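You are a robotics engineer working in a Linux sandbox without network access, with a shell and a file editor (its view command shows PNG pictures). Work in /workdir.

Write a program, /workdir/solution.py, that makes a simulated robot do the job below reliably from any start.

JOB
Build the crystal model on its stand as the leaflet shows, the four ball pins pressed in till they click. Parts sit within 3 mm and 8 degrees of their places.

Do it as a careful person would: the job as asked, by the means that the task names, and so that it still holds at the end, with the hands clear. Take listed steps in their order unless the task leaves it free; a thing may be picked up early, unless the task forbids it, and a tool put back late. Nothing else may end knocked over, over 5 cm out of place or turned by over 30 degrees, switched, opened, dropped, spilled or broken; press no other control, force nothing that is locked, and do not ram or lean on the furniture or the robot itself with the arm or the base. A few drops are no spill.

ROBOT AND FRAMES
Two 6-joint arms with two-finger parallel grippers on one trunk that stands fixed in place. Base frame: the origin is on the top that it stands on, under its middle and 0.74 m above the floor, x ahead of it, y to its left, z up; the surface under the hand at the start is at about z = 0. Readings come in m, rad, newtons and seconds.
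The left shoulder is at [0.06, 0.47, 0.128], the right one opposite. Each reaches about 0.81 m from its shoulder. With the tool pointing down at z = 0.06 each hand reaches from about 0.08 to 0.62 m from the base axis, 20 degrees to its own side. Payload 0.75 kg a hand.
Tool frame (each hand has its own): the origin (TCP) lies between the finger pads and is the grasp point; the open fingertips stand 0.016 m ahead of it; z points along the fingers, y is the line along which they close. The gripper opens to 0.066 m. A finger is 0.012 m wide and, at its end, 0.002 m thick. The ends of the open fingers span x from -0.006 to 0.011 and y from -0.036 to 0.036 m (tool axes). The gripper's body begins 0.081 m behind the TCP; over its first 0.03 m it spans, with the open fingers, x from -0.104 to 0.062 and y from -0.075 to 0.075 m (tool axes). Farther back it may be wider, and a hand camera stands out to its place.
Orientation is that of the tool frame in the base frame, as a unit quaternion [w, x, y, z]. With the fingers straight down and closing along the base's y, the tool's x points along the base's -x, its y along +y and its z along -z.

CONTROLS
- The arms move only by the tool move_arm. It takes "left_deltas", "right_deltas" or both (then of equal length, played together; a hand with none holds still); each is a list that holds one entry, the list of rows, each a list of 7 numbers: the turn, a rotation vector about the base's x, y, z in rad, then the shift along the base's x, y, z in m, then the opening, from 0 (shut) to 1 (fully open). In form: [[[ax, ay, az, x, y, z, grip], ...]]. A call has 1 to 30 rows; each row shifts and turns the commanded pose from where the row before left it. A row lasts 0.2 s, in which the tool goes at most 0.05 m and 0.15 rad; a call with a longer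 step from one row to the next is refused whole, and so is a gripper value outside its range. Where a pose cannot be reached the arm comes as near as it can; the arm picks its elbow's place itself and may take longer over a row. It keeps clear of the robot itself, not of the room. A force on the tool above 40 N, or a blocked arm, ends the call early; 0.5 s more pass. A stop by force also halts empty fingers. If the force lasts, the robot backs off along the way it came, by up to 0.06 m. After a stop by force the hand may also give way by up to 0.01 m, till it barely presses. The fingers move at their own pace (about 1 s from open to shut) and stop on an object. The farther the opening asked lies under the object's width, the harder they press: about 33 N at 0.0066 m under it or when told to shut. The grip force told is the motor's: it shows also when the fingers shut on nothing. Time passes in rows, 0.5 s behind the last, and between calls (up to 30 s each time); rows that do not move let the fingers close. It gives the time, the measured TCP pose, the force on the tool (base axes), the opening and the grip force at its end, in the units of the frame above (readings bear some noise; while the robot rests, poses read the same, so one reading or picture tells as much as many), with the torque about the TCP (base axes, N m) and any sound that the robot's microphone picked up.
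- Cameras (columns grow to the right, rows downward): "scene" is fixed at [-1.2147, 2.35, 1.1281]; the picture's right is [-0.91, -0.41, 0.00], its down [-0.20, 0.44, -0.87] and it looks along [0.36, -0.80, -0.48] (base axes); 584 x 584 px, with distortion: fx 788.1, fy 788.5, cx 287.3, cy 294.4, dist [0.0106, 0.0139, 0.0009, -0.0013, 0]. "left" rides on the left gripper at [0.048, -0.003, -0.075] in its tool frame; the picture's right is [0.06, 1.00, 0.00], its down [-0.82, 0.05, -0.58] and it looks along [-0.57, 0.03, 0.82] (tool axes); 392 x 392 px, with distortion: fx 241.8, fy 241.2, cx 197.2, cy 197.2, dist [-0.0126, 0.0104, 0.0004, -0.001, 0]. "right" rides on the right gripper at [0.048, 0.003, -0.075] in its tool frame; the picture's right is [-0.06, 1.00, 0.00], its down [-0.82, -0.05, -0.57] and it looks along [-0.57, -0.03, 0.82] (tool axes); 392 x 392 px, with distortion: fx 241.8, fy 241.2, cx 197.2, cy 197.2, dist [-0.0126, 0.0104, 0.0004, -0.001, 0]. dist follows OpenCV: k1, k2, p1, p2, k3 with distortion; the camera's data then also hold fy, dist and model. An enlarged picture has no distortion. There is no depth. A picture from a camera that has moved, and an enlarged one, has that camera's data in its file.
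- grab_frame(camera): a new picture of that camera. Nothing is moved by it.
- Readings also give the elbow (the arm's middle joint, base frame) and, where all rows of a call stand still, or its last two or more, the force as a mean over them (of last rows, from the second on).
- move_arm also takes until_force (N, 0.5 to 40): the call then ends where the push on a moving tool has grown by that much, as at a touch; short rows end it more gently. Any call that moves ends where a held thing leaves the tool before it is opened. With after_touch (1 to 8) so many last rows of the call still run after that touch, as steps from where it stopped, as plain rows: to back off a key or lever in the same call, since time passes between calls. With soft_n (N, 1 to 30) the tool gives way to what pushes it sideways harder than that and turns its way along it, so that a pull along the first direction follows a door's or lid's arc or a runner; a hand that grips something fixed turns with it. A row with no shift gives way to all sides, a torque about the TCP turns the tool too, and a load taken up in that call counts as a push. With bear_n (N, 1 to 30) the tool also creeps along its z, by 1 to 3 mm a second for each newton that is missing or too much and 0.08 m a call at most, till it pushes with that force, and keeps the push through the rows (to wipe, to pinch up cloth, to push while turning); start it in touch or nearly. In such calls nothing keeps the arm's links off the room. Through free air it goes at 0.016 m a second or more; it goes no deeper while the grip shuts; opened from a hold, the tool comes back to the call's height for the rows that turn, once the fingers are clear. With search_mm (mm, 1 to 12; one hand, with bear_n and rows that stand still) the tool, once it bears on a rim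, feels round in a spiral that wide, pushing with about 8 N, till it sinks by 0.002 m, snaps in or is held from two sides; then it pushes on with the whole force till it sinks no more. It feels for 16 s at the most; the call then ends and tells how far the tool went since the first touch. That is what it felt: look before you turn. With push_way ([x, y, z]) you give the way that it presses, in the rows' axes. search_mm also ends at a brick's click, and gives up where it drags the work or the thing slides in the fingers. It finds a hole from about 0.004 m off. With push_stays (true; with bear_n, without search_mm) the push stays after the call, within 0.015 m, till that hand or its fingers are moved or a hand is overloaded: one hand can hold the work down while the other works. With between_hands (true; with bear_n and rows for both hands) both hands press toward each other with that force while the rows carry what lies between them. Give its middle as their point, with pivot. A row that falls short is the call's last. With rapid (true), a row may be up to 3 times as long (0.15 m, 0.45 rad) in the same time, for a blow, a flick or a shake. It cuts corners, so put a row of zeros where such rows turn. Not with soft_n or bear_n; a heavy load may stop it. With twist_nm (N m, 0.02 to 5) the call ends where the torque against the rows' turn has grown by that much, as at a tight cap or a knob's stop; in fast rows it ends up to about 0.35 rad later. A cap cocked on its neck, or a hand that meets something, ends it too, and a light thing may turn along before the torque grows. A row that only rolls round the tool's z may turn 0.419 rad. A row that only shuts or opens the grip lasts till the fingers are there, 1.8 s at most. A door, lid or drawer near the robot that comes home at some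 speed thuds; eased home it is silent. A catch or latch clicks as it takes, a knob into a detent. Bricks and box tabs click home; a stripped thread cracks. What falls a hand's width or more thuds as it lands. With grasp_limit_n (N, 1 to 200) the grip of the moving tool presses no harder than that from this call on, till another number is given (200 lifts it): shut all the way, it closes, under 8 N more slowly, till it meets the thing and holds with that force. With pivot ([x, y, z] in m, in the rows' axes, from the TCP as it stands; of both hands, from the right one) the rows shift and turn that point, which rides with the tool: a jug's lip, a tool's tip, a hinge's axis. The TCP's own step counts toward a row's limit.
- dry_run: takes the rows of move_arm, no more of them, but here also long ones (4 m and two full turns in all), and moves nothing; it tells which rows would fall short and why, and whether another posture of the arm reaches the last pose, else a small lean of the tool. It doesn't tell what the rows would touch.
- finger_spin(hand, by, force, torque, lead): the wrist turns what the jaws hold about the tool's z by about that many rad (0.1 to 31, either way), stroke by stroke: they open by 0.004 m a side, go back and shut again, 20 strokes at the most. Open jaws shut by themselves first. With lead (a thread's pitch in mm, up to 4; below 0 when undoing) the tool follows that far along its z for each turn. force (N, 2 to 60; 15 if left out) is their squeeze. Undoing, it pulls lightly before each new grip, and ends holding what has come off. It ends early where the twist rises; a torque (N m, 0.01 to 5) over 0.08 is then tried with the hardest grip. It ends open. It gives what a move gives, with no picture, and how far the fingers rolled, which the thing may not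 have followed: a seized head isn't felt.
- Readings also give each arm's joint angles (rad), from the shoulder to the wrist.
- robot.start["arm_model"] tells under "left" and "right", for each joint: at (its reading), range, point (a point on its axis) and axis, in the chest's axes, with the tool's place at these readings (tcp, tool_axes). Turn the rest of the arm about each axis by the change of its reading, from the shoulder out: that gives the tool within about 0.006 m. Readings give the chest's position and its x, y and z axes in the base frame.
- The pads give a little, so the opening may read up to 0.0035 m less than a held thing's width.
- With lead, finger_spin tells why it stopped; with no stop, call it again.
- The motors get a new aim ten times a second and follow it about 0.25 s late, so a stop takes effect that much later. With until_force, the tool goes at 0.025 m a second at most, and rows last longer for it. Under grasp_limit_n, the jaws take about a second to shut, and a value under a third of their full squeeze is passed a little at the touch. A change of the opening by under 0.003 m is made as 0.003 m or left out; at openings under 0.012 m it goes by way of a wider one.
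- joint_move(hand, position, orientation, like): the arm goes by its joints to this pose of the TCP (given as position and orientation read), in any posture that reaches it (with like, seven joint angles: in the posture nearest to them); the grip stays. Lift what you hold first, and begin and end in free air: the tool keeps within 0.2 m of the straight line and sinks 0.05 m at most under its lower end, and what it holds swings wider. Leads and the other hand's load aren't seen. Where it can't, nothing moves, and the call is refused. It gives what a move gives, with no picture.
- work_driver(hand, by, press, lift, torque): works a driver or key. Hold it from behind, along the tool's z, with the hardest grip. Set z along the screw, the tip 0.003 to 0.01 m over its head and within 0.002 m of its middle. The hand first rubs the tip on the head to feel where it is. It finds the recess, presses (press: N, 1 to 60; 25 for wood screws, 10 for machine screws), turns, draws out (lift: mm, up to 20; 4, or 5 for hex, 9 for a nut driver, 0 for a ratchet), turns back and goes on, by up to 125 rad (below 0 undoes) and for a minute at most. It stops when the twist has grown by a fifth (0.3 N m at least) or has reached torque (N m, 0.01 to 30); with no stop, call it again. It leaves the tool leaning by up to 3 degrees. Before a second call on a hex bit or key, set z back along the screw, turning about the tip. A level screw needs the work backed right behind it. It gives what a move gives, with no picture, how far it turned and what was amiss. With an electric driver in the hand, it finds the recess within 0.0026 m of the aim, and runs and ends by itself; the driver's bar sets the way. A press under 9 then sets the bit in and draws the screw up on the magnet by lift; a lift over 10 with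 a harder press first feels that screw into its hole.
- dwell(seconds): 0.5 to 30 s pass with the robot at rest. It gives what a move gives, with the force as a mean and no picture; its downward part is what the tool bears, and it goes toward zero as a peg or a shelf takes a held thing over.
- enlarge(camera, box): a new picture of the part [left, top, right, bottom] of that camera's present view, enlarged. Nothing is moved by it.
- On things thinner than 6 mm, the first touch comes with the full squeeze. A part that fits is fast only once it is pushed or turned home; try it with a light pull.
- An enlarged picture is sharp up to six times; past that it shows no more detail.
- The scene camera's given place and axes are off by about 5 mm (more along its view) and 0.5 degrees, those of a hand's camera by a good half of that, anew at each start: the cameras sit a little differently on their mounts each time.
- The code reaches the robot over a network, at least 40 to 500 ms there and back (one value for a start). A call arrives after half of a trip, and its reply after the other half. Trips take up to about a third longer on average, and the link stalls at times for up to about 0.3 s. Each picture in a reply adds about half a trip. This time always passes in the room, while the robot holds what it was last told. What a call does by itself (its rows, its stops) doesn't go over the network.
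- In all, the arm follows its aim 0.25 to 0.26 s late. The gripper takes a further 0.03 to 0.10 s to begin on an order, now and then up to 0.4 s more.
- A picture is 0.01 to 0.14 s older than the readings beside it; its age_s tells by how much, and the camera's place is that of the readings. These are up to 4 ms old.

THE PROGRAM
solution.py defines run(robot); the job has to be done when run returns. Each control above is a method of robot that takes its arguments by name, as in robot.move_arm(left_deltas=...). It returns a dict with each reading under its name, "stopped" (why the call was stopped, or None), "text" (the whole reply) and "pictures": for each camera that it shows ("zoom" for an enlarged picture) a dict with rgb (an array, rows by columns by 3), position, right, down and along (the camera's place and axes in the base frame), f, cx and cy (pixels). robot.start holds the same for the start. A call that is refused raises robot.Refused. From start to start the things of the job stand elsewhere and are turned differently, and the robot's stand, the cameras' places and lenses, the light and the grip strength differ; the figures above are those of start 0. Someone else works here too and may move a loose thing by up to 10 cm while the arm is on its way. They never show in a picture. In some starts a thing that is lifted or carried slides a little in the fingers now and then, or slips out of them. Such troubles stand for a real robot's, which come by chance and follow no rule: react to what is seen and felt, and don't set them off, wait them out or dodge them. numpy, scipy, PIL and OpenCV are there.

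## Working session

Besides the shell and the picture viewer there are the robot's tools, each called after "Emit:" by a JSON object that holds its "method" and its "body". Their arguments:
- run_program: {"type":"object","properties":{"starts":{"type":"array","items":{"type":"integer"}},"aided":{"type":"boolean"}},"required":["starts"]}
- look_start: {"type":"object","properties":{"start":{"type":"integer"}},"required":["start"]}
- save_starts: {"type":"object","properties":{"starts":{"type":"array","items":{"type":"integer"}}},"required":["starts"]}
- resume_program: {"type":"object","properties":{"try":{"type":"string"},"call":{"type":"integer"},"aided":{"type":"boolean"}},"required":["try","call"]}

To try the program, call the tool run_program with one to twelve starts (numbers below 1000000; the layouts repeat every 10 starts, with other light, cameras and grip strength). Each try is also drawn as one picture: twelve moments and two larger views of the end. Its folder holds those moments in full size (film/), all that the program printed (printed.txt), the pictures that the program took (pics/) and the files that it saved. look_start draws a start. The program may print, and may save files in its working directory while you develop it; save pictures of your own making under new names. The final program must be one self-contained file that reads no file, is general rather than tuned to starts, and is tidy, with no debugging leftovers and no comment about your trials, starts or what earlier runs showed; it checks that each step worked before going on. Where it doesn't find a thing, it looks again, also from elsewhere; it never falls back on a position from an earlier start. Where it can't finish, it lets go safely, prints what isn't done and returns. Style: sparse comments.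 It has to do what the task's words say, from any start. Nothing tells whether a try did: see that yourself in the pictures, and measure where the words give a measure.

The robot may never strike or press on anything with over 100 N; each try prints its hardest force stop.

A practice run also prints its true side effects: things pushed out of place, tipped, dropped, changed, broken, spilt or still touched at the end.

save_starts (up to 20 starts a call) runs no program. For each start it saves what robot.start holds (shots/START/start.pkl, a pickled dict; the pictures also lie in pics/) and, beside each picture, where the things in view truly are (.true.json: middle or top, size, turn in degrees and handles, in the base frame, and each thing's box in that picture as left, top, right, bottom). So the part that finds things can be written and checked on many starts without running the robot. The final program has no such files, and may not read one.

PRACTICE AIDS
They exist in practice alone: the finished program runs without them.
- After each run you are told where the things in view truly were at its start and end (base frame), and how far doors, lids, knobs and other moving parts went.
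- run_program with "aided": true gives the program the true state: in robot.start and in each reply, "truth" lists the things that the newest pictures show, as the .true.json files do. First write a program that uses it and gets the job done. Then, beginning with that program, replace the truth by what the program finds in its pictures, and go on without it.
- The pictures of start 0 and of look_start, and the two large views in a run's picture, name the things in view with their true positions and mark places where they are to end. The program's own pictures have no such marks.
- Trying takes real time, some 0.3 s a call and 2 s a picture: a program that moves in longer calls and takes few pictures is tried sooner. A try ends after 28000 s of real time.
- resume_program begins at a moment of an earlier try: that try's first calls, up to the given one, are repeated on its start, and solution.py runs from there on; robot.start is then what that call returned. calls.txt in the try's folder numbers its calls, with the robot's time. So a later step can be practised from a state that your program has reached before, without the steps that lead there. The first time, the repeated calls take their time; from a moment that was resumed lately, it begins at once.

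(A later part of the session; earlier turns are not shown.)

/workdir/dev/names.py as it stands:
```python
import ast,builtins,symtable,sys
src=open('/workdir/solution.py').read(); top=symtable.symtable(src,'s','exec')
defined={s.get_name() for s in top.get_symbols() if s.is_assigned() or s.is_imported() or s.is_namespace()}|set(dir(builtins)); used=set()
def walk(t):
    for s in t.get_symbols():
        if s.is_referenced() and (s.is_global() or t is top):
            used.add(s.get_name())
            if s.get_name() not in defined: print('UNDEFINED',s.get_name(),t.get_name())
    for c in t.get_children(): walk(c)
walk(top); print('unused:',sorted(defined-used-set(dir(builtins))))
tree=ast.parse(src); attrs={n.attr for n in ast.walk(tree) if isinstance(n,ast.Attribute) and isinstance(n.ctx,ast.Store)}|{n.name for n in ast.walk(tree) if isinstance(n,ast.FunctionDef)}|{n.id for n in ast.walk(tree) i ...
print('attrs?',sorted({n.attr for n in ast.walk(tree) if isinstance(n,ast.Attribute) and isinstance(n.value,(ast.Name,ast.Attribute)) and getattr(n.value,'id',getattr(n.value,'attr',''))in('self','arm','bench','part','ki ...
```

Emit:
{"method": "run_program", "body": {"starts": [50,51,53,58]}}

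```text
start 50: the program ran to its end; ended at 1293 s after 801 calls; force stops 0; side effects: none; picture: runs/013_start50/film.png
truly, at the start (base frame, m): crystal model stand middle [0.304, 0.069, 0.075], turned 100.0 degrees; green bead middle [0.069, 0.31, 0.016], turned 148.0 degrees; green bead middle [0.191, 0.229, 0.016], turned 47.0 degrees; green bead middle [0.231, 0.428, 0.025], turned -65.0 degrees; green bead middle [0.382, 0.257, 0.025], turned -173.0 degrees; red bead middle [0.273, 0.278, 0.023], turned -146.0 degrees; green bead middle [0.289, 0.382, 0.025], turned -71.0 degrees; green bead middle [0.278, 0.171, 0.017], turned 127.0 degrees; green bead middle [0.424, 0.419, 0.025], turned -177.0 degrees; green bead middle [0.438, 0.36, 0.025], turned 71.0 degrees; red bead middle [0.435, 0.253, 0.023], turned -136.0 degrees; grey spindle bead middle [0.499, 0.363, 0.036], turned 85.0 degrees; black spacer tube middle [0.255, -0.16, 0.039], turned -90.0 degrees; black spacer tube middle [0.315, -0.16, 0.039], turned -90.0 degrees; black spacer tube middle [0.375, -0.16, 0.039], turned -90.0 degrees; black spacer tube middle [0.435, -0.16, 0.039], turned -90.0 degrees
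truly, at the end (base frame, m): crystal model stand middle [0.305, 0.068, 0.075], turned 99.0 degrees; green bead middle [0.362, 0.026, 0.04], turned -29.0 degrees; green bead middle [0.248, 0.109, 0.04], turned 138.0 degrees; green bead middle [0.231, 0.428, 0.025], turned -65.0 degrees; green bead middle [0.385, 0.261, 0.025], turned -177.0 degrees; red bead middle [0.305, 0.068, 0.04], turned -6.0 degrees; green bead middle [0.375, 0.4, 0.025], turned -72.0 degrees; green bead middle [0.347, 0.124, 0.04], turned -92.0 degrees; green bead middle [0.424, 0.419, 0.025], turned -177.0 degrees; green bead middle [0.263, 0.012, 0.04], turned -96.0 degrees; red bead middle [0.435, 0.253, 0.023], turned -136.0 degrees; grey spindle bead middle [0.305, 0.068, 0.09], turned 18.0 degrees; black spacer tube middle [0.248, 0.109, 0.086], turned 73.0 degrees; black spacer tube middle [0.263, 0.011, 0.086], turned 75.0 degrees; black spacer tube middle [0.361, 0.026, 0.086], turned -95.0 degrees; black spacer tube middle [0.435, -0.16, 0.039], turned -90.0 degrees
STOPPED no way was found to take a black tube to the stand
fitted 13 cpu 66 wall 1419 halts 37

start 51: the program ran to its end; ended at 1220 s after 1237 calls; force stops 0; side effects: none; picture: runs/013_start51/film.png
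truly, at the start (base frame, m): crystal model stand middle [0.294, -0.039, 0.075], turned -172.0 degrees; green bead middle [0.321, 0.427, 0.016], turned 127.0 degrees; green bead middle [0.349, 0.168, 0.025], turned 155.0 degrees; red bead middle [0.097, 0.125, 0.014], turned -130.0 degrees; green bead middle [0.409, 0.21, 0.025], turned 115.0 degrees; green bead middle [0.488, 0.041, 0.017], turned -15.0 degrees; green bead middle [0.24, 0.068, 0.017], turned -9.0 degrees; green bead middle [0.409, 0.117, 0.025], turned 26.0 degrees; red bead middle [0.341, 0.337, 0.023], turned -49.0 degrees; grey spindle bead middle [0.394, 0.36, 0.045], turned 31.0 degrees; black spacer tube middle [0.248, -0.257, 0.039], turned -90.0 degrees; black spacer tube middle [0.308, -0.258, 0.039], turned -90.0 degrees; black spacer tube middle [0.368, -0.258, 0.039], turned -90.0 degrees; black spacer tube middle [0.428, -0.259, 0.039], turned -90.0 degrees; white square frame middle [0.392, -0.394, 0.021], turned -90.0 degrees; red ball pin middle [0.29, -0.298, 0.019], turned 90.0 degrees
truly, at the end (base frame, m): crystal model stand middle [0.294, -0.038, 0.075], turned -171.0 degrees; green bead middle [0.321, 0.427, 0.016], turned 127.0 degrees; green bead middle [0.252, -0.095, 0.04], turned -138.0 degrees; red bead middle [0.293, -0.038, 0.04], turned 41.0 degrees; green bead middle [0.488, 0.041, 0.017], turned -15.0 degrees; green bead middle [0.237, 0.004, 0.04], turned 111.0 degrees; green bead middle [0.335, 0.018, 0.04], turned -114.0 degrees; red bead middle [0.341, 0.337, 0.023], turned -49.0 degrees; grey spindle bead middle [0.293, -0.038, 0.09], turned 99.0 degrees; black spacer tube middle [0.248, -0.257, 0.039], turned -90.0 degrees; black spacer tube middle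 [0.308, -0.258, 0.039], turned -90.0 degrees; black spacer tube middle [0.368, -0.258, 0.039], turned -90.0 degrees; black spacer tube middle [0.428, -0.259, 0.039], turned -90.0 degrees; white square frame middle [0.392, -0.394, 0.021], turned -90.0 degrees; red ball pin middle [0.301, -0.088, 0.059], turned -78.0 degrees; red ball pin middle [0.244, -0.047, 0.059], turned -156.0 degrees
STOPPED no way was found to take a ball pin to the stand
fitted 9 cpu 76 wall 1380 halts 20

start 53: the program ran to its end; ended at 2200 s after 1132 calls; force stops 0; side effects: none; picture: runs/013_start53/film.png
truly, at the start (base frame, m): crystal model stand middle [0.303, 0.011, 0.075], turned 47.0 degrees; green bead middle [0.188, 0.494, 0.017], turned 50.0 degrees; green bead middle [0.26, 0.371, 0.025], turned -90.0 degrees; green bead middle [0.074, 0.268, 0.016], turned -91.0 degrees; green bead middle [0.445, 0.269, 0.025], turned -36.0 degrees; green bead middle [0.325, 0.309, 0.025], turned -90.0 degrees; green bead middle [0.374, 0.251, 0.025], turned 139.0 degrees; green bead middle [0.268, 0.579, 0.017], turned 167.0 degrees; green bead middle [0.468, 0.366, 0.025], turned -74.0 degrees; red bead middle [0.294, 0.249, 0.023], turned 150.0 degrees; grey spindle bead middle [0.404, 0.403, 0.045], turned 46.0 degrees; black spacer tube middle [0.252, -0.16, 0.039], turned -88.0 degrees; black spacer tube middle [0.312, -0.158, 0.039], turned -88.0 degrees; black spacer tube middle [0.372, -0.156, 0.039], turned -88.0 degrees; black spacer tube middle [0.432, -0.154, 0.039], turned -88.0 degrees; white square frame middle [0.402, -0.29, 0.021], turned -88.0 degrees
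truly, at the end (base frame, m): crystal model stand middle [0.303, 0.011, 0.075], turned 46.0 degrees; green bead middle [0.188, 0.494, 0.017], turned 50.0 degrees; green bead middle [0.26, 0.371, 0.025], turned -90.0 degrees; green bead middle [0.374, 0.012, 0.04], turned -154.0 degrees; green bead middle [0.233, 0.01, 0.04], turned -142.0 degrees; green bead middle [0.325, 0.309, 0.025], turned -90.0 degrees; green bead middle [0.302, 0.081, 0.04], turned -15.0 degrees; green bead middle [0.268, 0.579, 0.017], turned 167.0 degrees; green bead middle [0.304, -0.059, 0.04], turned -150.0 degrees; red bead middle [0.303, 0.011, 0.04], turned 143.0 degrees; grey spindle bead middle [0.303, 0.011, 0.09], turned -56.0 degrees; black spacer tube middle [0.233, 0.009, 0.086], turned -10.0 degrees; black spacer tube middle [0.373, 0.012, 0.086], turned 34.0 degrees; black spacer tube middle [0.302, 0.082, 0.086], turned 180.0 degrees; white square frame middle [0.304, 0.011, 0.12], turned -134.0 degrees; red ball pin middle [0.338, 0.047, 0.058], turned 32.0 degrees
STOPPED a part has gone from its place
fitted 15 cpu 93 wall 2339 halts 17

start 58: the program ran to its end; ended at 1284 s after 813 calls; force stops 0; side effects: none; picture: runs/013_start58/film.png
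truly, at the start (base frame, m): crystal model stand middle [0.38, 0.062, 0.075], turned 178.0 degrees; green bead middle [0.063, 0.32, 0.016], turned -76.0 degrees; green bead middle [0.221, 0.336, 0.025], turned 5.0 degrees; green bead middle [0.176, 0.226, 0.016], turned 125.0 degrees; green bead middle [0.342, 0.287, 0.025], turned 97.0 degrees; red bead middle [0.199, 0.498, 0.014], turned 4.0 degrees; green bead middle [0.437, 0.153, 0.017], turned 135.0 degrees; red bead middle [0.273, 0.171, 0.014], turned -12.0 degrees; grey spindle bead middle [0.351, 0.203, 0.036], turned 67.0 degrees; black spacer tube middle [0.255, -0.16, 0.039], turned -90.0 degrees; black spacer tube middle [0.315, -0.16, 0.039], turned -90.0 degrees; black spacer tube middle [0.375, -0.16, 0.039], turned -90.0 degrees; black spacer tube middle [0.435, -0.16, 0.039], turned -90.0 degrees; white square frame middle [0.4, -0.295, 0.021], turned -90.0 degrees; red ball pin middle [0.255, -0.215, 0.057], turned -90.0 degrees; red ball pin middle [0.152, -0.188, 0.01], turned -94.0 degrees
truly, at the end (base frame, m): crystal model stand middle [0.38, 0.062, 0.075], turned 178.0 degrees; green bead middle [0.063, 0.32, 0.016], turned -76.0 degrees; green bead middle [0.221, 0.336, 0.025], turned 5.0 degrees; green bead middle [0.428, 0.011, 0.04], turned -12.0 degrees; green bead middle [0.432, 0.111, 0.04], turned -44.0 degrees; red bead middle [0.199, 0.498, 0.014], turned 4.0 degrees; green bead middle [0.328, 0.014, 0.04], turned -102.0 degrees; green bead middle [0.51, 0.343, 0.017], turned -98.0 degrees; green bead middle [0.331, 0.114, 0.04], turned 172.0 degrees; green bead middle [0.483, 0.454, 0.025], turned 68.0 degrees; red bead middle [0.379, 0.062, 0.04], turned -164.0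 degrees; grey spindle bead middle [0.38, 0.062, 0.09], turned 115.0 degrees; black spacer tube middle [0.255, -0.16, 0.039], turned -90.0 degrees; black spacer tube middle [0.315, -0.16, 0.039], turned -90.0 degrees; black spacer tube middle [0.375, -0.16, 0.039], turned -90.0 degrees; black spacer tube middle [0.435, -0.16, 0.039], turned -90.0 degrees
STOPPED no way was found to take a ball pin to the stand
fitted 9 cpu 70 wall 1357 halts 21
```

```bash
cd /workdir && ls runs | tail -8 && wc -l src/*.py dev/*.py && cat dev/build.sh && ls runs/013_start50 | head -20
```

```text
011_start44
011_start47
011_start48
012_start0
013_start50
013_start51
013_start53
013_start58
   113 src/a_base.py
   217 src/b_arm.py
   175 src/c_view.py
   132 src/c_wfit.py
   122 src/c_xkit.py
    89 src/d_cal.py
   191 src/e_find.py
   186 src/f_bench.py
   218 src/g_plan.py
   515 src/h_build.py
    23 dev/base0.py
    21 dev/e.py
    28 dev/geofit.py
    78 dev/kin.py
    69 dev/lib.py
    14 dev/mont.py
    12 dev/names.py
    40 dev/rec.py
     7 dev/show.py
    15 dev/stitch.py
     8 dev/sub.py
    27 dev/t.py
    23 dev/t2.py
    44 dev/t3.py
    25 dev/t4.py
    33 dev/t5.py
    19 dev/t6.py
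    26 dev/t7.py
    11 dev/t8.py
    37 dev/t9.py
    17 dev/x_dry.py
     1 dev/x_none.py
    25 dev/x_pins.py
    16 dev/x_servo.py
    13 dev/x_stair.py
  2590 total
#!/bin/bash
# build.sh [dev files...]
cd /workdir; cat src/*.py > solution.py
if [ $# -gt 0 ]; then cat dev/rec.py >> solution.py; for f in "$@"; do cat dev/$f >> solution.py; done; fi
python3 -m py_compile solution.py && wc -l solution.py
python3 dev/names.py
calls.txt
film
film.png
log.pkl
notes.txt
pics
printed.txt
solution.py
```

```bash
cd /workdir && cat src/h_build.py
```

```text
# ---------------------------------------------------------------- the job

# Bearing, reach and height of the hand, then extra wrist pitch, side swing and roll.
SURVEY = [(-0.45, 0.3, 0.26, 0, 0, 1.4), (-0.1, 0.36, 0.26, 0, 0.2, 1.5), (0.25, 0.3, 0.24, 0.2, -0.1, 1.6),
          (0.55, 0.38, 0.28, -0.15, 0.1, 1.4), (0.85, 0.3, 0.25, 0, 0, 1.7), (1.2, 0.3, 0.26, 0.1, -0.2, 1.4),
          (1.2, 0.24, 0.24, 0.25, 0, 0.4), (0.6, 0.22, 0.26, 0.3, 0, -0.3), (1.2, 0.32, 0.27, 0, 0, -1.4),
          (0.9, 0.4, 0.25, -0.1, 0.2, -1.6), (0.55, 0.3, 0.24, 0, -0.2, -1.4), (0.2, 0.38, 0.27, 0.1, 0, -1.7),
          (-0.2, 0.3, 0.24, -0.2, 0.1, -1.5)]
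PARKED = (0, 0.3, 0.28, 0, 0, 0)
RAISED = np.array([0, -0.12, 0, 0, 0, 0])
# Wrist joints for the close looks at the stand.
STAND_WRISTS = [(0.6, 1.3, -2.2), (-0.5, 1.0, -2.6), (0, 1.7, -0.4), (0.6, 1.1, 2.6), (-0.6, 1.3, 2.2)]


def posture(arm, bearing, reach, z, pitch, side, roll):
    R = about(2, arm.sign * bearing)
    T = pose(arm.shoulder * [1, 1, 0] + R @ [reach, 0, z], R @ np.diag([-1.0, 1, -1]))
    return arm.joints_for(T)[0] + [0, 0, 0, side, pitch, roll]


class Builder:
    def __init__(self, robot):
        self.robot, self.bench = robot, Bench()
        self.arms = [Arm(robot, "left"), Arm(robot, "right")]
        self.active = self.lost = None
        self.attempts, self.searched = 0, False

    # ------------------------------------------------------------ moving and looking

    def use(self, arm):
        if self.active not in (arm, None):
            self.active.follow(route(self.bench, self.active, posture(self.active, *PARKED)))
        self.active = arm

    def travel(self, arm, q):
        self.use(arm)
        arm.follow(route(self.bench, arm, q))

    def arm_for(self, X):
        return min(self.arms, key=lambda arm: norm(X - arm.shoulder) - 0.2 * (arm is self.active))

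    def picture(self, arm, spheres=None):
        """A picture of the whole view, or enlarged around some spheres."""
        camera = self.robot.start["pictures"][arm.side]
        size = side = len(camera["rgb"])
        corner = np.zeros(2)
        if spheres is not None:
            X = (spheres[:, None, :3] + spheres[:, None, 3:] * globe(40)).reshape(-1, 3)
            X = apply(inv(arm.camera_at(arm.q, arm.reading @ arm.mount)), X)
            uv = (X[:, :2] / X[:, 2:].clip(0.01) * camera["f"] + [camera["cx"], camera["cy"]]).clip(0, size)
            side = np.clip(np.ptp(uv, axis=0).max(), size / 5, size)
            corner = ((uv.min(0) + uv.max(0) - side) / 2).clip(0, size - side)
        box = [int(v) for v in (*corner, *(corner.astype(int) + side))]
        return View(arm, self.robot.enlarge(camera=arm.side, box=box)["pictures"]["zoom"])

    def look_at(self, arm, X, radius, earlier=(), wanted=None):
        """Takes a picture of a place, from a wanted direction or else from a new one."""
        def penalty(ways):
            if wanted is not None:
                return 4 * angle(ways, wanted)
            alike = sum(8 * (0.62 - angle(ways, view.eye - X)).clip(0) for view in earlier)
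            return alike + 6 * (angle(ways, UP) - 0.35 - 0.15 * len(earlier)).clip(0)

        if not arm.held:
            arm.grip = 1.0
        distances = np.array([0.23, 0.29, 0.37]) + 0.6 * max(radius - 0.07, 0)
        self.travel(arm, viewpoint(self.bench, arm, X, distances, penalty))
        return self.picture(arm, np.array([[*X, radius]]))

    def sweep(self, arm):
        for entry in SURVEY:
            arm.follow([posture(arm, *entry)])
            yield self.picture(arm)

    # ------------------------------------------------------------ the survey

    def survey(self):
        for arm in self.arms:
            arm.follow([arm.joints_for(shifted(arm.tool(), [-0.03, -0.03 * arm.sign, 0.03]))[0], posture(arm, *PARKED)])
        calibrations = [self.calibrate(arm) for arm in self.arms]
        self.align(calibrations)
        for arm, calibration in zip(self.arms, calibrations):
            plate = Fit(plate_outline, pose(apply(arm.base(), arm.shoulder) * [1, 1, 0]), calibration.views,
                        [1e-4, 1e-4, 0.03, 0.01, 0.01, 1e-4], 0.015)
            self.bench.set_arm(arm.side, plate.T)
            self.bench.set_tray(arm.side, search_tray(calibration.views))
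        self.bench.set_leaflet(search_leaflet([view for c in calibrations for view in c.views]).T)
        for calibration in calibrations:
            self.take_stock(calibration.views)

    def calibrate(self, arm):
        calibration, views = Calibration(arm), list(self.sweep(arm))
        arm.cast = colour_cast(views)
        for view in views:
            calibration.add(view)
        calibration.rematch()
        tray = search_tray(views)
        for view in views:
            fit = Fit(tray_outline, tray, [view], [0.005] * 3 + [0.003] * 3)
            if fit.support > 0.7:
                calibration.add_board(view, fit, tray)
        calibration.solve(5)
        stand, sightings = search_stand(views, np.array([0.32, 0.0]), 0.3), 0
        for wrist in 2 * STAND_WRISTS:
            fit = self.circle_stand(arm, stand, wrist)
            if fit:
                stand, sightings = flat(*planar(fit.T)), sightings + 1
                calibration.add(fit.view)
                calibration.add_board(fit.view, fit, stand)
                calibration.solve(4)
            if sightings == len(STAND_WRISTS):
                break
        calibration.rematch()
        arm.follow([arm.q + RAISED, posture(arm, *PARKED)])
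        if sightings < 2:
            raise Halt("the stand was not found")
        return calibration

    def circle_stand(self, arm, stand, wrist):
        T = pose(stand[:3, 3] + 0.03 * UP - TURNS @ (LENS + 0.29 * about(1, -0.28) @ UP), TURNS)
        q, usable = arm.joints_for(T)
        q = min(q[usable & (T[:, 2, 3] > CRUISE + 0.025)], key=lambda q: norm(q[3:] - wrist))
        arm.follow([arm.q + RAISED, q + RAISED, q])
        return self.sight_stand(arm, self.picture(arm, placed(stand, np.c_[RODS + DECK * UP, [0.055] * 5])), stand)

    def sight_stand(self, arm, view, guess):
        """Fits the stand in this picture, or else searches a wide one for it."""
        blockers = None if self.bench.stand is None else self.bench.blockers(arm=arm)
        fit = fit_stand(view, guess, blockers)
        if fit.support < 0.6:
            view = self.picture(arm)
            found = search_stand([view], guess[:2, 3], 0.24, planar(guess)[2])
            if self.bench.fitted:
                blockers = np.concatenate([placed(found @ part.T, part.kind.spheres()) for part in self.bench.fitted])
            fit = fit_stand(view, found, blockers)
        fit.view = view
        note("stand", fit.support, fit.points, fit.hits, offset(fit.T, guess) * 1000)  #D
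        return fit if fit.support > 0.6 and fit.hits.get("brass", 0) > 10 else None

    def align(self, calibrations):
        """Shifts both arms' frames halfway toward each other, so that they agree on the stand."""
        states = [calibration.last_board() for calibration in calibrations]
        for i, wrist in zip((0, 1, 0, 1), STAND_WRISTS):
            arm = self.arms[i]
            fit = self.circle_stand(arm, flat(*states[i]), wrist)
            arm.follow([arm.q + RAISED, posture(arm, *PARKED)])
            if fit and norm(offset(fit.T, flat(*states[i]))[2:5] * [0.1, 1, 1]) < 0.004:
                break
            states[i] = planar(fit.T) if fit else states[i]
        one, other = states
        other[2] -= np.round((other[2] - one[2]) / (np.pi / 2)) * np.pi / 2
        self.bench.stand = flat(*(one + other) / 2)
        note("align", (one - other) * 1000)  #D
        for calibration, state in zip(calibrations, (one, other)):
            calibration.arm.origin = self.bench.stand @ inv(flat(*state))
            for view in calibration.views:
                view.place()

    def take_stock(self, views, near=None):
        side = -views[0].arm.sign
        low, high = ((-0.05, side * 0.3 - 0.35), (0.62, side * 0.3 + 0.35)) if near is None else (near - 0.25, near + 0.25)
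        self.bench.review_balls(views, 3 if near is None else 2)
        for kind in (SPINDLE, TUBE, FRAME):
            if self.bench.missing(kind) > 0:
                self.bench.look_for(kind, views, low, high)
        note("stock", {k.name: self.bench.missing(k) for k in KINDS if self.bench.missing(k)})  #D

    def search_near(self, X):
        arm, X, views = self.arm_for(X), X * [1, 1, 0], []
        for _ in range(3):
            views.append(self.look_at(arm, X, 0.22, views))
        self.take_stock(views, X)

    def search_all(self):
        self.find_stand(self.arm_for(self.bench.stand[:3, 3]))
        for arm in self.arms:
            arm.grip = 1.0
            self.travel(arm, posture(arm, *SURVEY[0]))
            views = list(self.sweep(arm))
            self.bench.set_tray(arm.side, search_tray(views))
            self.take_stock(views)
        self.search_near(self.bench.stand[:3, 3])

    def find_stand(self, arm):
        views = []
        for _ in range(4):
            views.append(self.look_at(arm, self.bench.stand[:3, 3] + DECK * UP, 0.12, views))
            fit = self.sight_stand(arm, views[-1], self.bench.stand)
            if fit:
                return self.bench.move_stand(fit.T)
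        raise Halt("the stand was not found")

    # ------------------------------------------------------------ picking up

    def inspect(self, part, arm):
        """Measures a loose part from two sides, or from more until its axis shows."""
        views, wanted = [], None
        while len(views) < 6:
            spheres = placed(part.T, part.kind.spheres())[:, :3]
            middle = (spheres.mean(0) + part.place) / 2
            views.append(self.look_at(arm, middle, max(0.06, norm(spheres - middle).max() + 0.035), views, wanted))
            if len(views) < 2:
                continue
            self.bench.review_balls(views)
            blockers = self.bench.blockers(part.place)
            fit = fit_part(views, part.kind, part.T, 0.08, 0.001 if part.kind.layer in RADIUS else 0.003, blockers)
            note("inspect", part.kind.name, fit.T[:3, 3] * 1000, fit.T[:3, 2], fit.support, keep=("inspect", part.kind, fit.T, views))  #D
            if part not in self.bench.loose or fit.support < 0.45 and len(views) > 2:
                self.bench.loose = [other for other in self.bench.loose if other is not part]
                raise Missing(part.place)
            if fit.support < 0.45:
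                continue
            part.T = fit.T
            if part.kind.layer not in RADIUS:
                return
            if part.kind.layer == "red":
                axis, score = shaft_of(views, part.place, blockers)
                note("shaft", axis, score)  #D
                if score > 0.2:
                    part.kind, part.T = PIN, aimed(part.T, axis)
                    return
            bead = GREEN if part.kind is GREEN else RED
            axis, score = axis_of(views, bead, part.place, UP, np.pi / 2)
            sight = max((unit(view.eye - part.place) @ axis for view in views), key=abs)
            note("bore", axis, score, sight)  #D
            wanted = axis * np.sign(sight) if score > 0.3 and wanted is None else None
            if score > 0.42 and (abs(sight) > 0.6 or wanted is None):
                part.kind, part.T = bead, aimed(part.T, axis)
                return
        raise Halt(f"a {part.kind.name} could not be made out")

    def plan_for(self, part, goals):
        """A way straight to the stand, or else to a place on the table from which there is one."""
        bench, kind = self.bench, part.kind
        options = {arm: grasps(bench, arm, part) for arm in self.arms}
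        bench.loose.remove(part)
        try:
            plans = [self.reachable_plan(arm, kind, options[arm], goals) for arm in self.arms]
            direct = min(filter(None, plans), key=lambda plan: plan.cost, default=None)
            if direct and direct.cost < 7:
                return direct
            takers = sorted(self.arms, key=lambda arm: min(norm(goal.T[:3, 3] - arm.shoulder) for goal in goals))
            for taker, giver in ((taker, giver) for taker in takers for giver in takers if options[giver]):
                for rest in resting_goals(bench, kind, giver, taker):
                    first = self.reachable_plan(giver, kind, options[giver], [rest])
                    second = first and best_plan(bench, taker, kind, grasps(bench, taker, Part(kind, rest.T)), goals)
                    if second and (not direct or max(first.cost, second.cost) < direct.cost - 2):
                        return first
            if not direct:
                raise Halt(f"no way was found to take a {kind.name} to the stand")
            return direct
        finally:
            bench.loose.append(part)

    def reachable_plan(self, arm, kind, options, goals):
        """The best plan whose grasp the robot itself allows; others are struck from the options."""
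        while plan := best_plan(self.bench, arm, kind, options, goals):
            tool = plan.grasp.tool
            above, there = arm.joints_for(np.array([backed(tool, BACK_OFF), shifted(tool, -0.003 * UP)]))[0]
            if arm.can_follow([above + 2 * RAISED, above, there]):
                return plan
            note("refused grasp", there)  #D
            options[:] = [grasp for grasp in options if norm(offset(grasp.tool, tool)[:3]) > 0.12]
        return None

    def pick(self, part, arm, grasp):
        kind, tool = part.kind, grasp.tool
        self.use(arm)
        arm.set_gap(grasp.gap)
        self.travel(arm, arm.joints_for(backed(tool, BACK_OFF))[0])
        view = self.picture(arm, placed(part.T, kind.spheres() + [0, 0, 0, 0.008]))
        fit = fit_part([view], kind, part.T, 0.01, 0.002, self.bench.blockers(part.place))
        note("last look", fit.support, offset(fit.T, part.T) * 1000, keep=("last", kind, fit.T, [view]))  #D
        if fit.support < 0.5:
            part.doubted_by = arm
            raise Halt(f"the {kind.name} is no longer where it was")
        tool = shifted(tool, (fit.T[:3, 3] - part.place) * [1, 1, 0.5])
        arm.glide(backed(tool, 0.012))
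        arm.glide(tool, 0.006)
        arm.settle(tool, within=0.0012)
        arm.held, arm.hold, self.attempts = kind, grasp.hold, 0
        arm.set_gap(0)
        note("gripped", arm.gap * 1000, offset(arm.tool(), tool) * 1000, arm.force)  #D
        if abs(arm.gap - kind.width + 0.001) > 0.0036:
            self.release(arm)
            arm.glide(backed(tool, BACK_OFF))
            raise Halt(f"the fingers missed the {kind.name}")
        self.bench.loose.remove(part)
        arm.glide(shifted(tool, LIFT * UP))

    def measure_hold(self, arm, cones=(0.45, 1.2)):
        """Finds how the part sits in the fingers, and tells whether that showed clearly."""
        kind, T = arm.held, arm.tool() @ arm.hold
        if arm.has_lost():
            raise Halt(f"the {kind.name} has left the fingers")
        for cone in cones:
            view = self.picture(arm, placed(T, kind.spheres() + [0, 0, 0, 0.008 + 0.4 * cone * kind.foot]))
            found, clear = fit_held(view, kind, T, arm.tool() @ pose([PAD_X, 0, 0.006]), cone)
            note("hold", clear, offset(inv(arm.tool()) @ found, inv(arm.tool()) @ T) * 1000, keep=("hold", kind, found, [view]))  #D
            arm.hold = inv(arm.tool()) @ found
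            if clear:
                return True
        return False

    # ------------------------------------------------------------ setting down

    def hover(self, arm, plan):
        return arm.joints_for(shifted(plan.T, plan.goal.rise * UP) @ inv(arm.hold))[0]

    def plan_held(self, arm, goals):
        return best_plan(self.bench, arm, arm.held, [Grasp(0, None, None, arm.hold)], goals)

    def lower(self, arm, T, height, step=0.012, free=True):
        tool = shifted(T, height * UP) @ inv(arm.hold)
        arm.glide(tool, step, free)
        return tool

    def release(self, arm):
        gap, arm.held = arm.held.width + RELEASE_PLAY, None
        arm.set_gap(gap)

    def put_down(self, arm, goal=None):
        """Lays the held part on the table: at the goal if it can, or else wherever there is room."""
        bench, kind = self.bench, arm.held
        self.measure_hold(arm, (0.45,))
        goals = chain([goal] * bool(goal), resting_goals(bench, kind, arm, arm), resting_goals(bench, kind, arm, arm, arm.hold))
        plan = next(filter(None, (self.plan_held(arm, [goal]) for goal in goals)), None)
        if not plan:
            raise Halt(f"there is no room to put the {kind.name} down")
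        self.travel(arm, self.hover(arm, plan))
        self.measure_hold(arm, (0.45,))
        self.lower(arm, plan.T, 0.008)
        self.lower(arm, plan.T, -0.001, 0.006, False)
        note("put down", plan.T[:3, 3], offset(arm.tool() @ arm.hold, plan.T) * 1000, arm.force)  #D
        self.release(arm)
        bench.loose.append(Part(kind, plan.T, -0.8))
        arm.glide(shifted(arm.tool(), LIFT * UP))

    def goals(self, kind, seats):
        entry = (SOCKET_TOP if kind is PIN else ROD_TOP) + kind.foot - seats[0][2]
        fall = 0.0 if kind in (PIN, FRAME) else np.clip(entry - 0.025, 0, 0.07)
        return [Goal(self.bench.stand @ pose(seat), entry + HOVER, fall) for seat in seats]

    def mount(self, arm, seats):
        """Threads the held part on its rod, or sets it in its socket, and lets go."""
        bench, kind = self.bench, arm.held
        self.attempts += 1
        clear = self.measure_hold(arm)
        if kind is PIN or not clear:
            self.find_stand(arm)
            clear = self.measure_hold(arm) or clear or isinstance(kind, Bead)
        plan = self.plan_held(arm, self.goals(kind, seats))
        if not plan or not clear or self.attempts > 4:
            return self.put_down(arm)
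        self.travel(arm, self.hover(arm, plan))
        self.measure_hold(arm)
        seat, entry = inv(bench.stand) @ plan.T, plan.goal.rise - HOVER
        T = self.stand_below(arm) @ seat
        feet = CORNERS if kind is FRAME else CENTRE - kind.foot * UP
        self.line_up(arm, T, entry, feet)
        self.lower(arm, T, entry - 0.012, 0.006, False)
        self.measure_hold(arm, (0.45,))
        miss = apply(inv(T) @ arm.tool() @ arm.hold, feet) - feet
        note("entered", (miss - entry * UP) * 1000, arm.force)  #D
        if miss[:, 2].max() > entry - 0.0035 or norm(miss[:, :2]).max() > 0.004:
            arm.glide(shifted(arm.tool(), 0.025 * UP))
            raise Halt(f"the {kind.name} did not go on")
        self.lower(arm, T, plan.fall + (-0.002 if kind is PIN else 0.001), 0.012, False)
        note("down", plan.fall, offset(arm.tool() @ arm.hold, T) * 1000, arm.force)  #D
        self.release(arm)
        part = Part(kind, bench.stand @ seat)
        bench.loose.append(part)
        arm.glide(shifted(T, max(plan.goal.rise, 0.03) * UP) @ inv(arm.hold), 0.02)
        self.finish(part, seat[:3, 3], [self.picture(arm, placed(T, kind.spheres() + [0, 0, 0, 0.015]))])

    def stand_below(self, arm):
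        """The stand's pose as this hand sees it from where it hovers."""
        view, blockers = self.picture(arm), self.bench.blockers(arm=arm)
        fit = fit_stand(view, self.bench.stand, blockers, (0.002, 0.002, 0.01, 0.002, 0.002, 0.0007))
        note("hover stand", fit.support, fit.points, fit.hits, offset(fit.T, self.bench.stand) * 1000, keep=("stand", None, fit.T, [view]))  #D
        if fit.support > 0.5:
            self.bench.move_stand(fit.T)
            return fit.T
        if self.attempts < 2:
            self.find_stand(arm)
            raise Halt("the stand was not where it had been")
        return self.bench.stand

    def line_up(self, arm, T, entry, feet):
        """Brings the part's feet just above their places, anew if it slides in the fingers meanwhile."""
        for _ in range(3):
            before = apply(arm.hold, feet)
            arm.settle(self.lower(arm, T, entry + 0.005), before)
            self.measure_hold(arm, (0.45,))
            if norm(apply(arm.hold, feet) - before).max() < 0.0015:
                break

    def finish(self, part, seat, views):
        """Presses a pin home, and checks that the part has come to rest in its seat."""
        bench, kind = self.bench, part.kind
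        if kind is PIN and not any(arm.clicked for arm in self.arms):
            self.press(part)
            views = [self.picture(self.active, np.array([[*part.place, 0.03]]))]
        T = aimed(pose(apply(bench.stand, seat), part.T[:3, :3]), UP * np.sign(part.T[2, 2]))
        bench.loose.remove(part)
        for _ in range(4):
            if views:
                fit = fit_part(views[-2:], kind, T, 0.03, 0.002, bench.blockers())
                note("seated", fit.support, fit.points, offset(fit.T, T) * 1000, keep=("seated", kind, fit.T, views))  #D
                if fit.support > 0.55 and norm(offset(fit.T, T)[3:]) < 0.003:
                    self.arms[0].clicked = self.arms[1].clicked = False
                    return bench.fitted.append(Part(kind, inv(bench.stand) @ T))
            views = views + [self.look_at(self.arm_for(T[:3, 3]), T[:3, 3], 0.09, views)]
        raise Missing(T[:3, 3])

    def press(self, part):
        arm, tool = pressing_pose(self.bench, sorted(self.arms, key=lambda arm: arm is not self.active), part)
        self.travel(arm, arm.joints_for(shifted(tool, 0.03 * UP))[0])
        views = [self.picture(arm, np.array([[*part.place, 0.035]]))]
        fit = fit_part(views, PIN, shifted(part.T, 0.004 * UP), 0, 0.003, self.bench.blockers(part.place))
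        note("pin top", fit.support, offset(fit.T, part.T)[3:] * 1000, keep=("top", PIN, fit.T, views))  #D
        if fit.support < 0.5:
            self.bench.loose.remove(part)
            raise Missing(part.place)
        arm.set_gap(PRESS_GAP)
        over = shifted(tool, 0.5 * (fit.T[:3, 3] - part.place) * [1, 1, 0] + 0.013 * UP)
        arm.glide(over)
        arm.settle(over, PRESSED, 0.001)
        arm.glide(tool, 0.006, False)
        try:
            arm.push_down(PRESSED)
        finally:
            arm.glide(shifted(tool, 0.03 * UP))
        if not arm.clicked and part.setbacks < 2:
            raise Halt("the pin did not click")

    # ------------------------------------------------------------ the steps

    def open_seats(self, places, z):
        return [seat for seat in places + z * UP if all(norm(part.place - seat) > 0.005 for part in self.bench.fitted)]

    def advance(self, kind, seats):
        """Does the next thing that brings a part of this kind to one of the seats."""
        bench, arm = self.bench, self.active
        if arm and arm.has_lost():
            self.release(arm)
            self.lost = arm.tool()[:3, 3]
        if arm and arm.held:
            return self.mount(arm, seats)
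        if self.lost is not None:
            place, self.lost = self.lost, None
            return self.search_near(place)
        parts = [part for part in bench.loose if part.kind.layer == kind.layer]
        for part, seat in product(parts, seats):
            if part.kind is kind and norm((part.place - apply(bench.stand, seat)) * [1, 1, 0.5]) < 0.008:
                part.T, part.setbacks = pose(apply(bench.stand, seat), part.T[:3, :3]), part.setbacks + 1
                return self.finish(part, seat, [])
        part = min(parts, default=None,
                   key=lambda part: part.setbacks + 2.5 * (part.kind is not kind) + norm(part.place - bench.stand[:3, 3]))
        if not part or (part.kind is not kind or part.setbacks > 2) and bench.missing(kind) > 0 and not self.searched:
            self.searched = True
            return self.search_all()
        part.setbacks += 1
        self.inspect(part, part.doubted_by or self.arm_for(part.place))
        if part.kind is not kind or bench.threaded(part):
            return
        goals = self.goals(kind, seats)
        plan = self.plan_for(part, goals)
        note("plan", plan.arm.side, plan.cost, plan.grasp.cost, "lean", np.degrees(angle(plan.grasp.tool[:3, 2], -UP)), plan.grasp.hold[:3, 2], plan.grasp.hold[:3, 3] * 1000, plan.grasp.gap, plan.T[:3, 3], plan.fall)  #D
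        self.searched = self.arms[0].clicked = self.arms[1].clicked = False
        self.pick(part, plan.arm, plan.grasp)
        if not any(plan.goal is goal for goal in goals):
            self.put_down(plan.arm, plan.goal)

    def build(self):
        self.survey()
        for kind, places, z in STEPS:
            trouble = f"no {kind.name} was found"
            for _ in range(8 * len(places) + 12):
                seats = self.open_seats(places, z)
                if not seats:
                    break
                note("====", kind.name, len(seats))  #D
                try:
                    self.advance(kind, seats)
                except Halt as halt:
                    note("HALT", halt)  #D
                    trouble, self.lost = halt, halt.place
            if self.open_seats(places, z):
                raise Halt(trouble)

    def withdraw(self):
        """Lays down whatever is still held, and takes the hands away."""
        for _ in range(3):
            try:
                if self.active and self.active.has_lost():
                    self.release(self.active)
                if self.active and self.active.held:
                    self.put_down(self.active)
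                return self.use(None)
            except Halt as halt:
                print(f"While withdrawing: {halt}.")


def run(robot):
    builder = Builder(robot)
    try:
        builder.build()
    except Halt as halt:
        left = [f"{len(seats)} x {kind.name}" for kind, *where in STEPS if (seats := builder.open_seats(*where))]
        print(f"Stopped, because {halt}. Not fitted: {', '.join(left)}.")
    finally:
        builder.withdraw()
```

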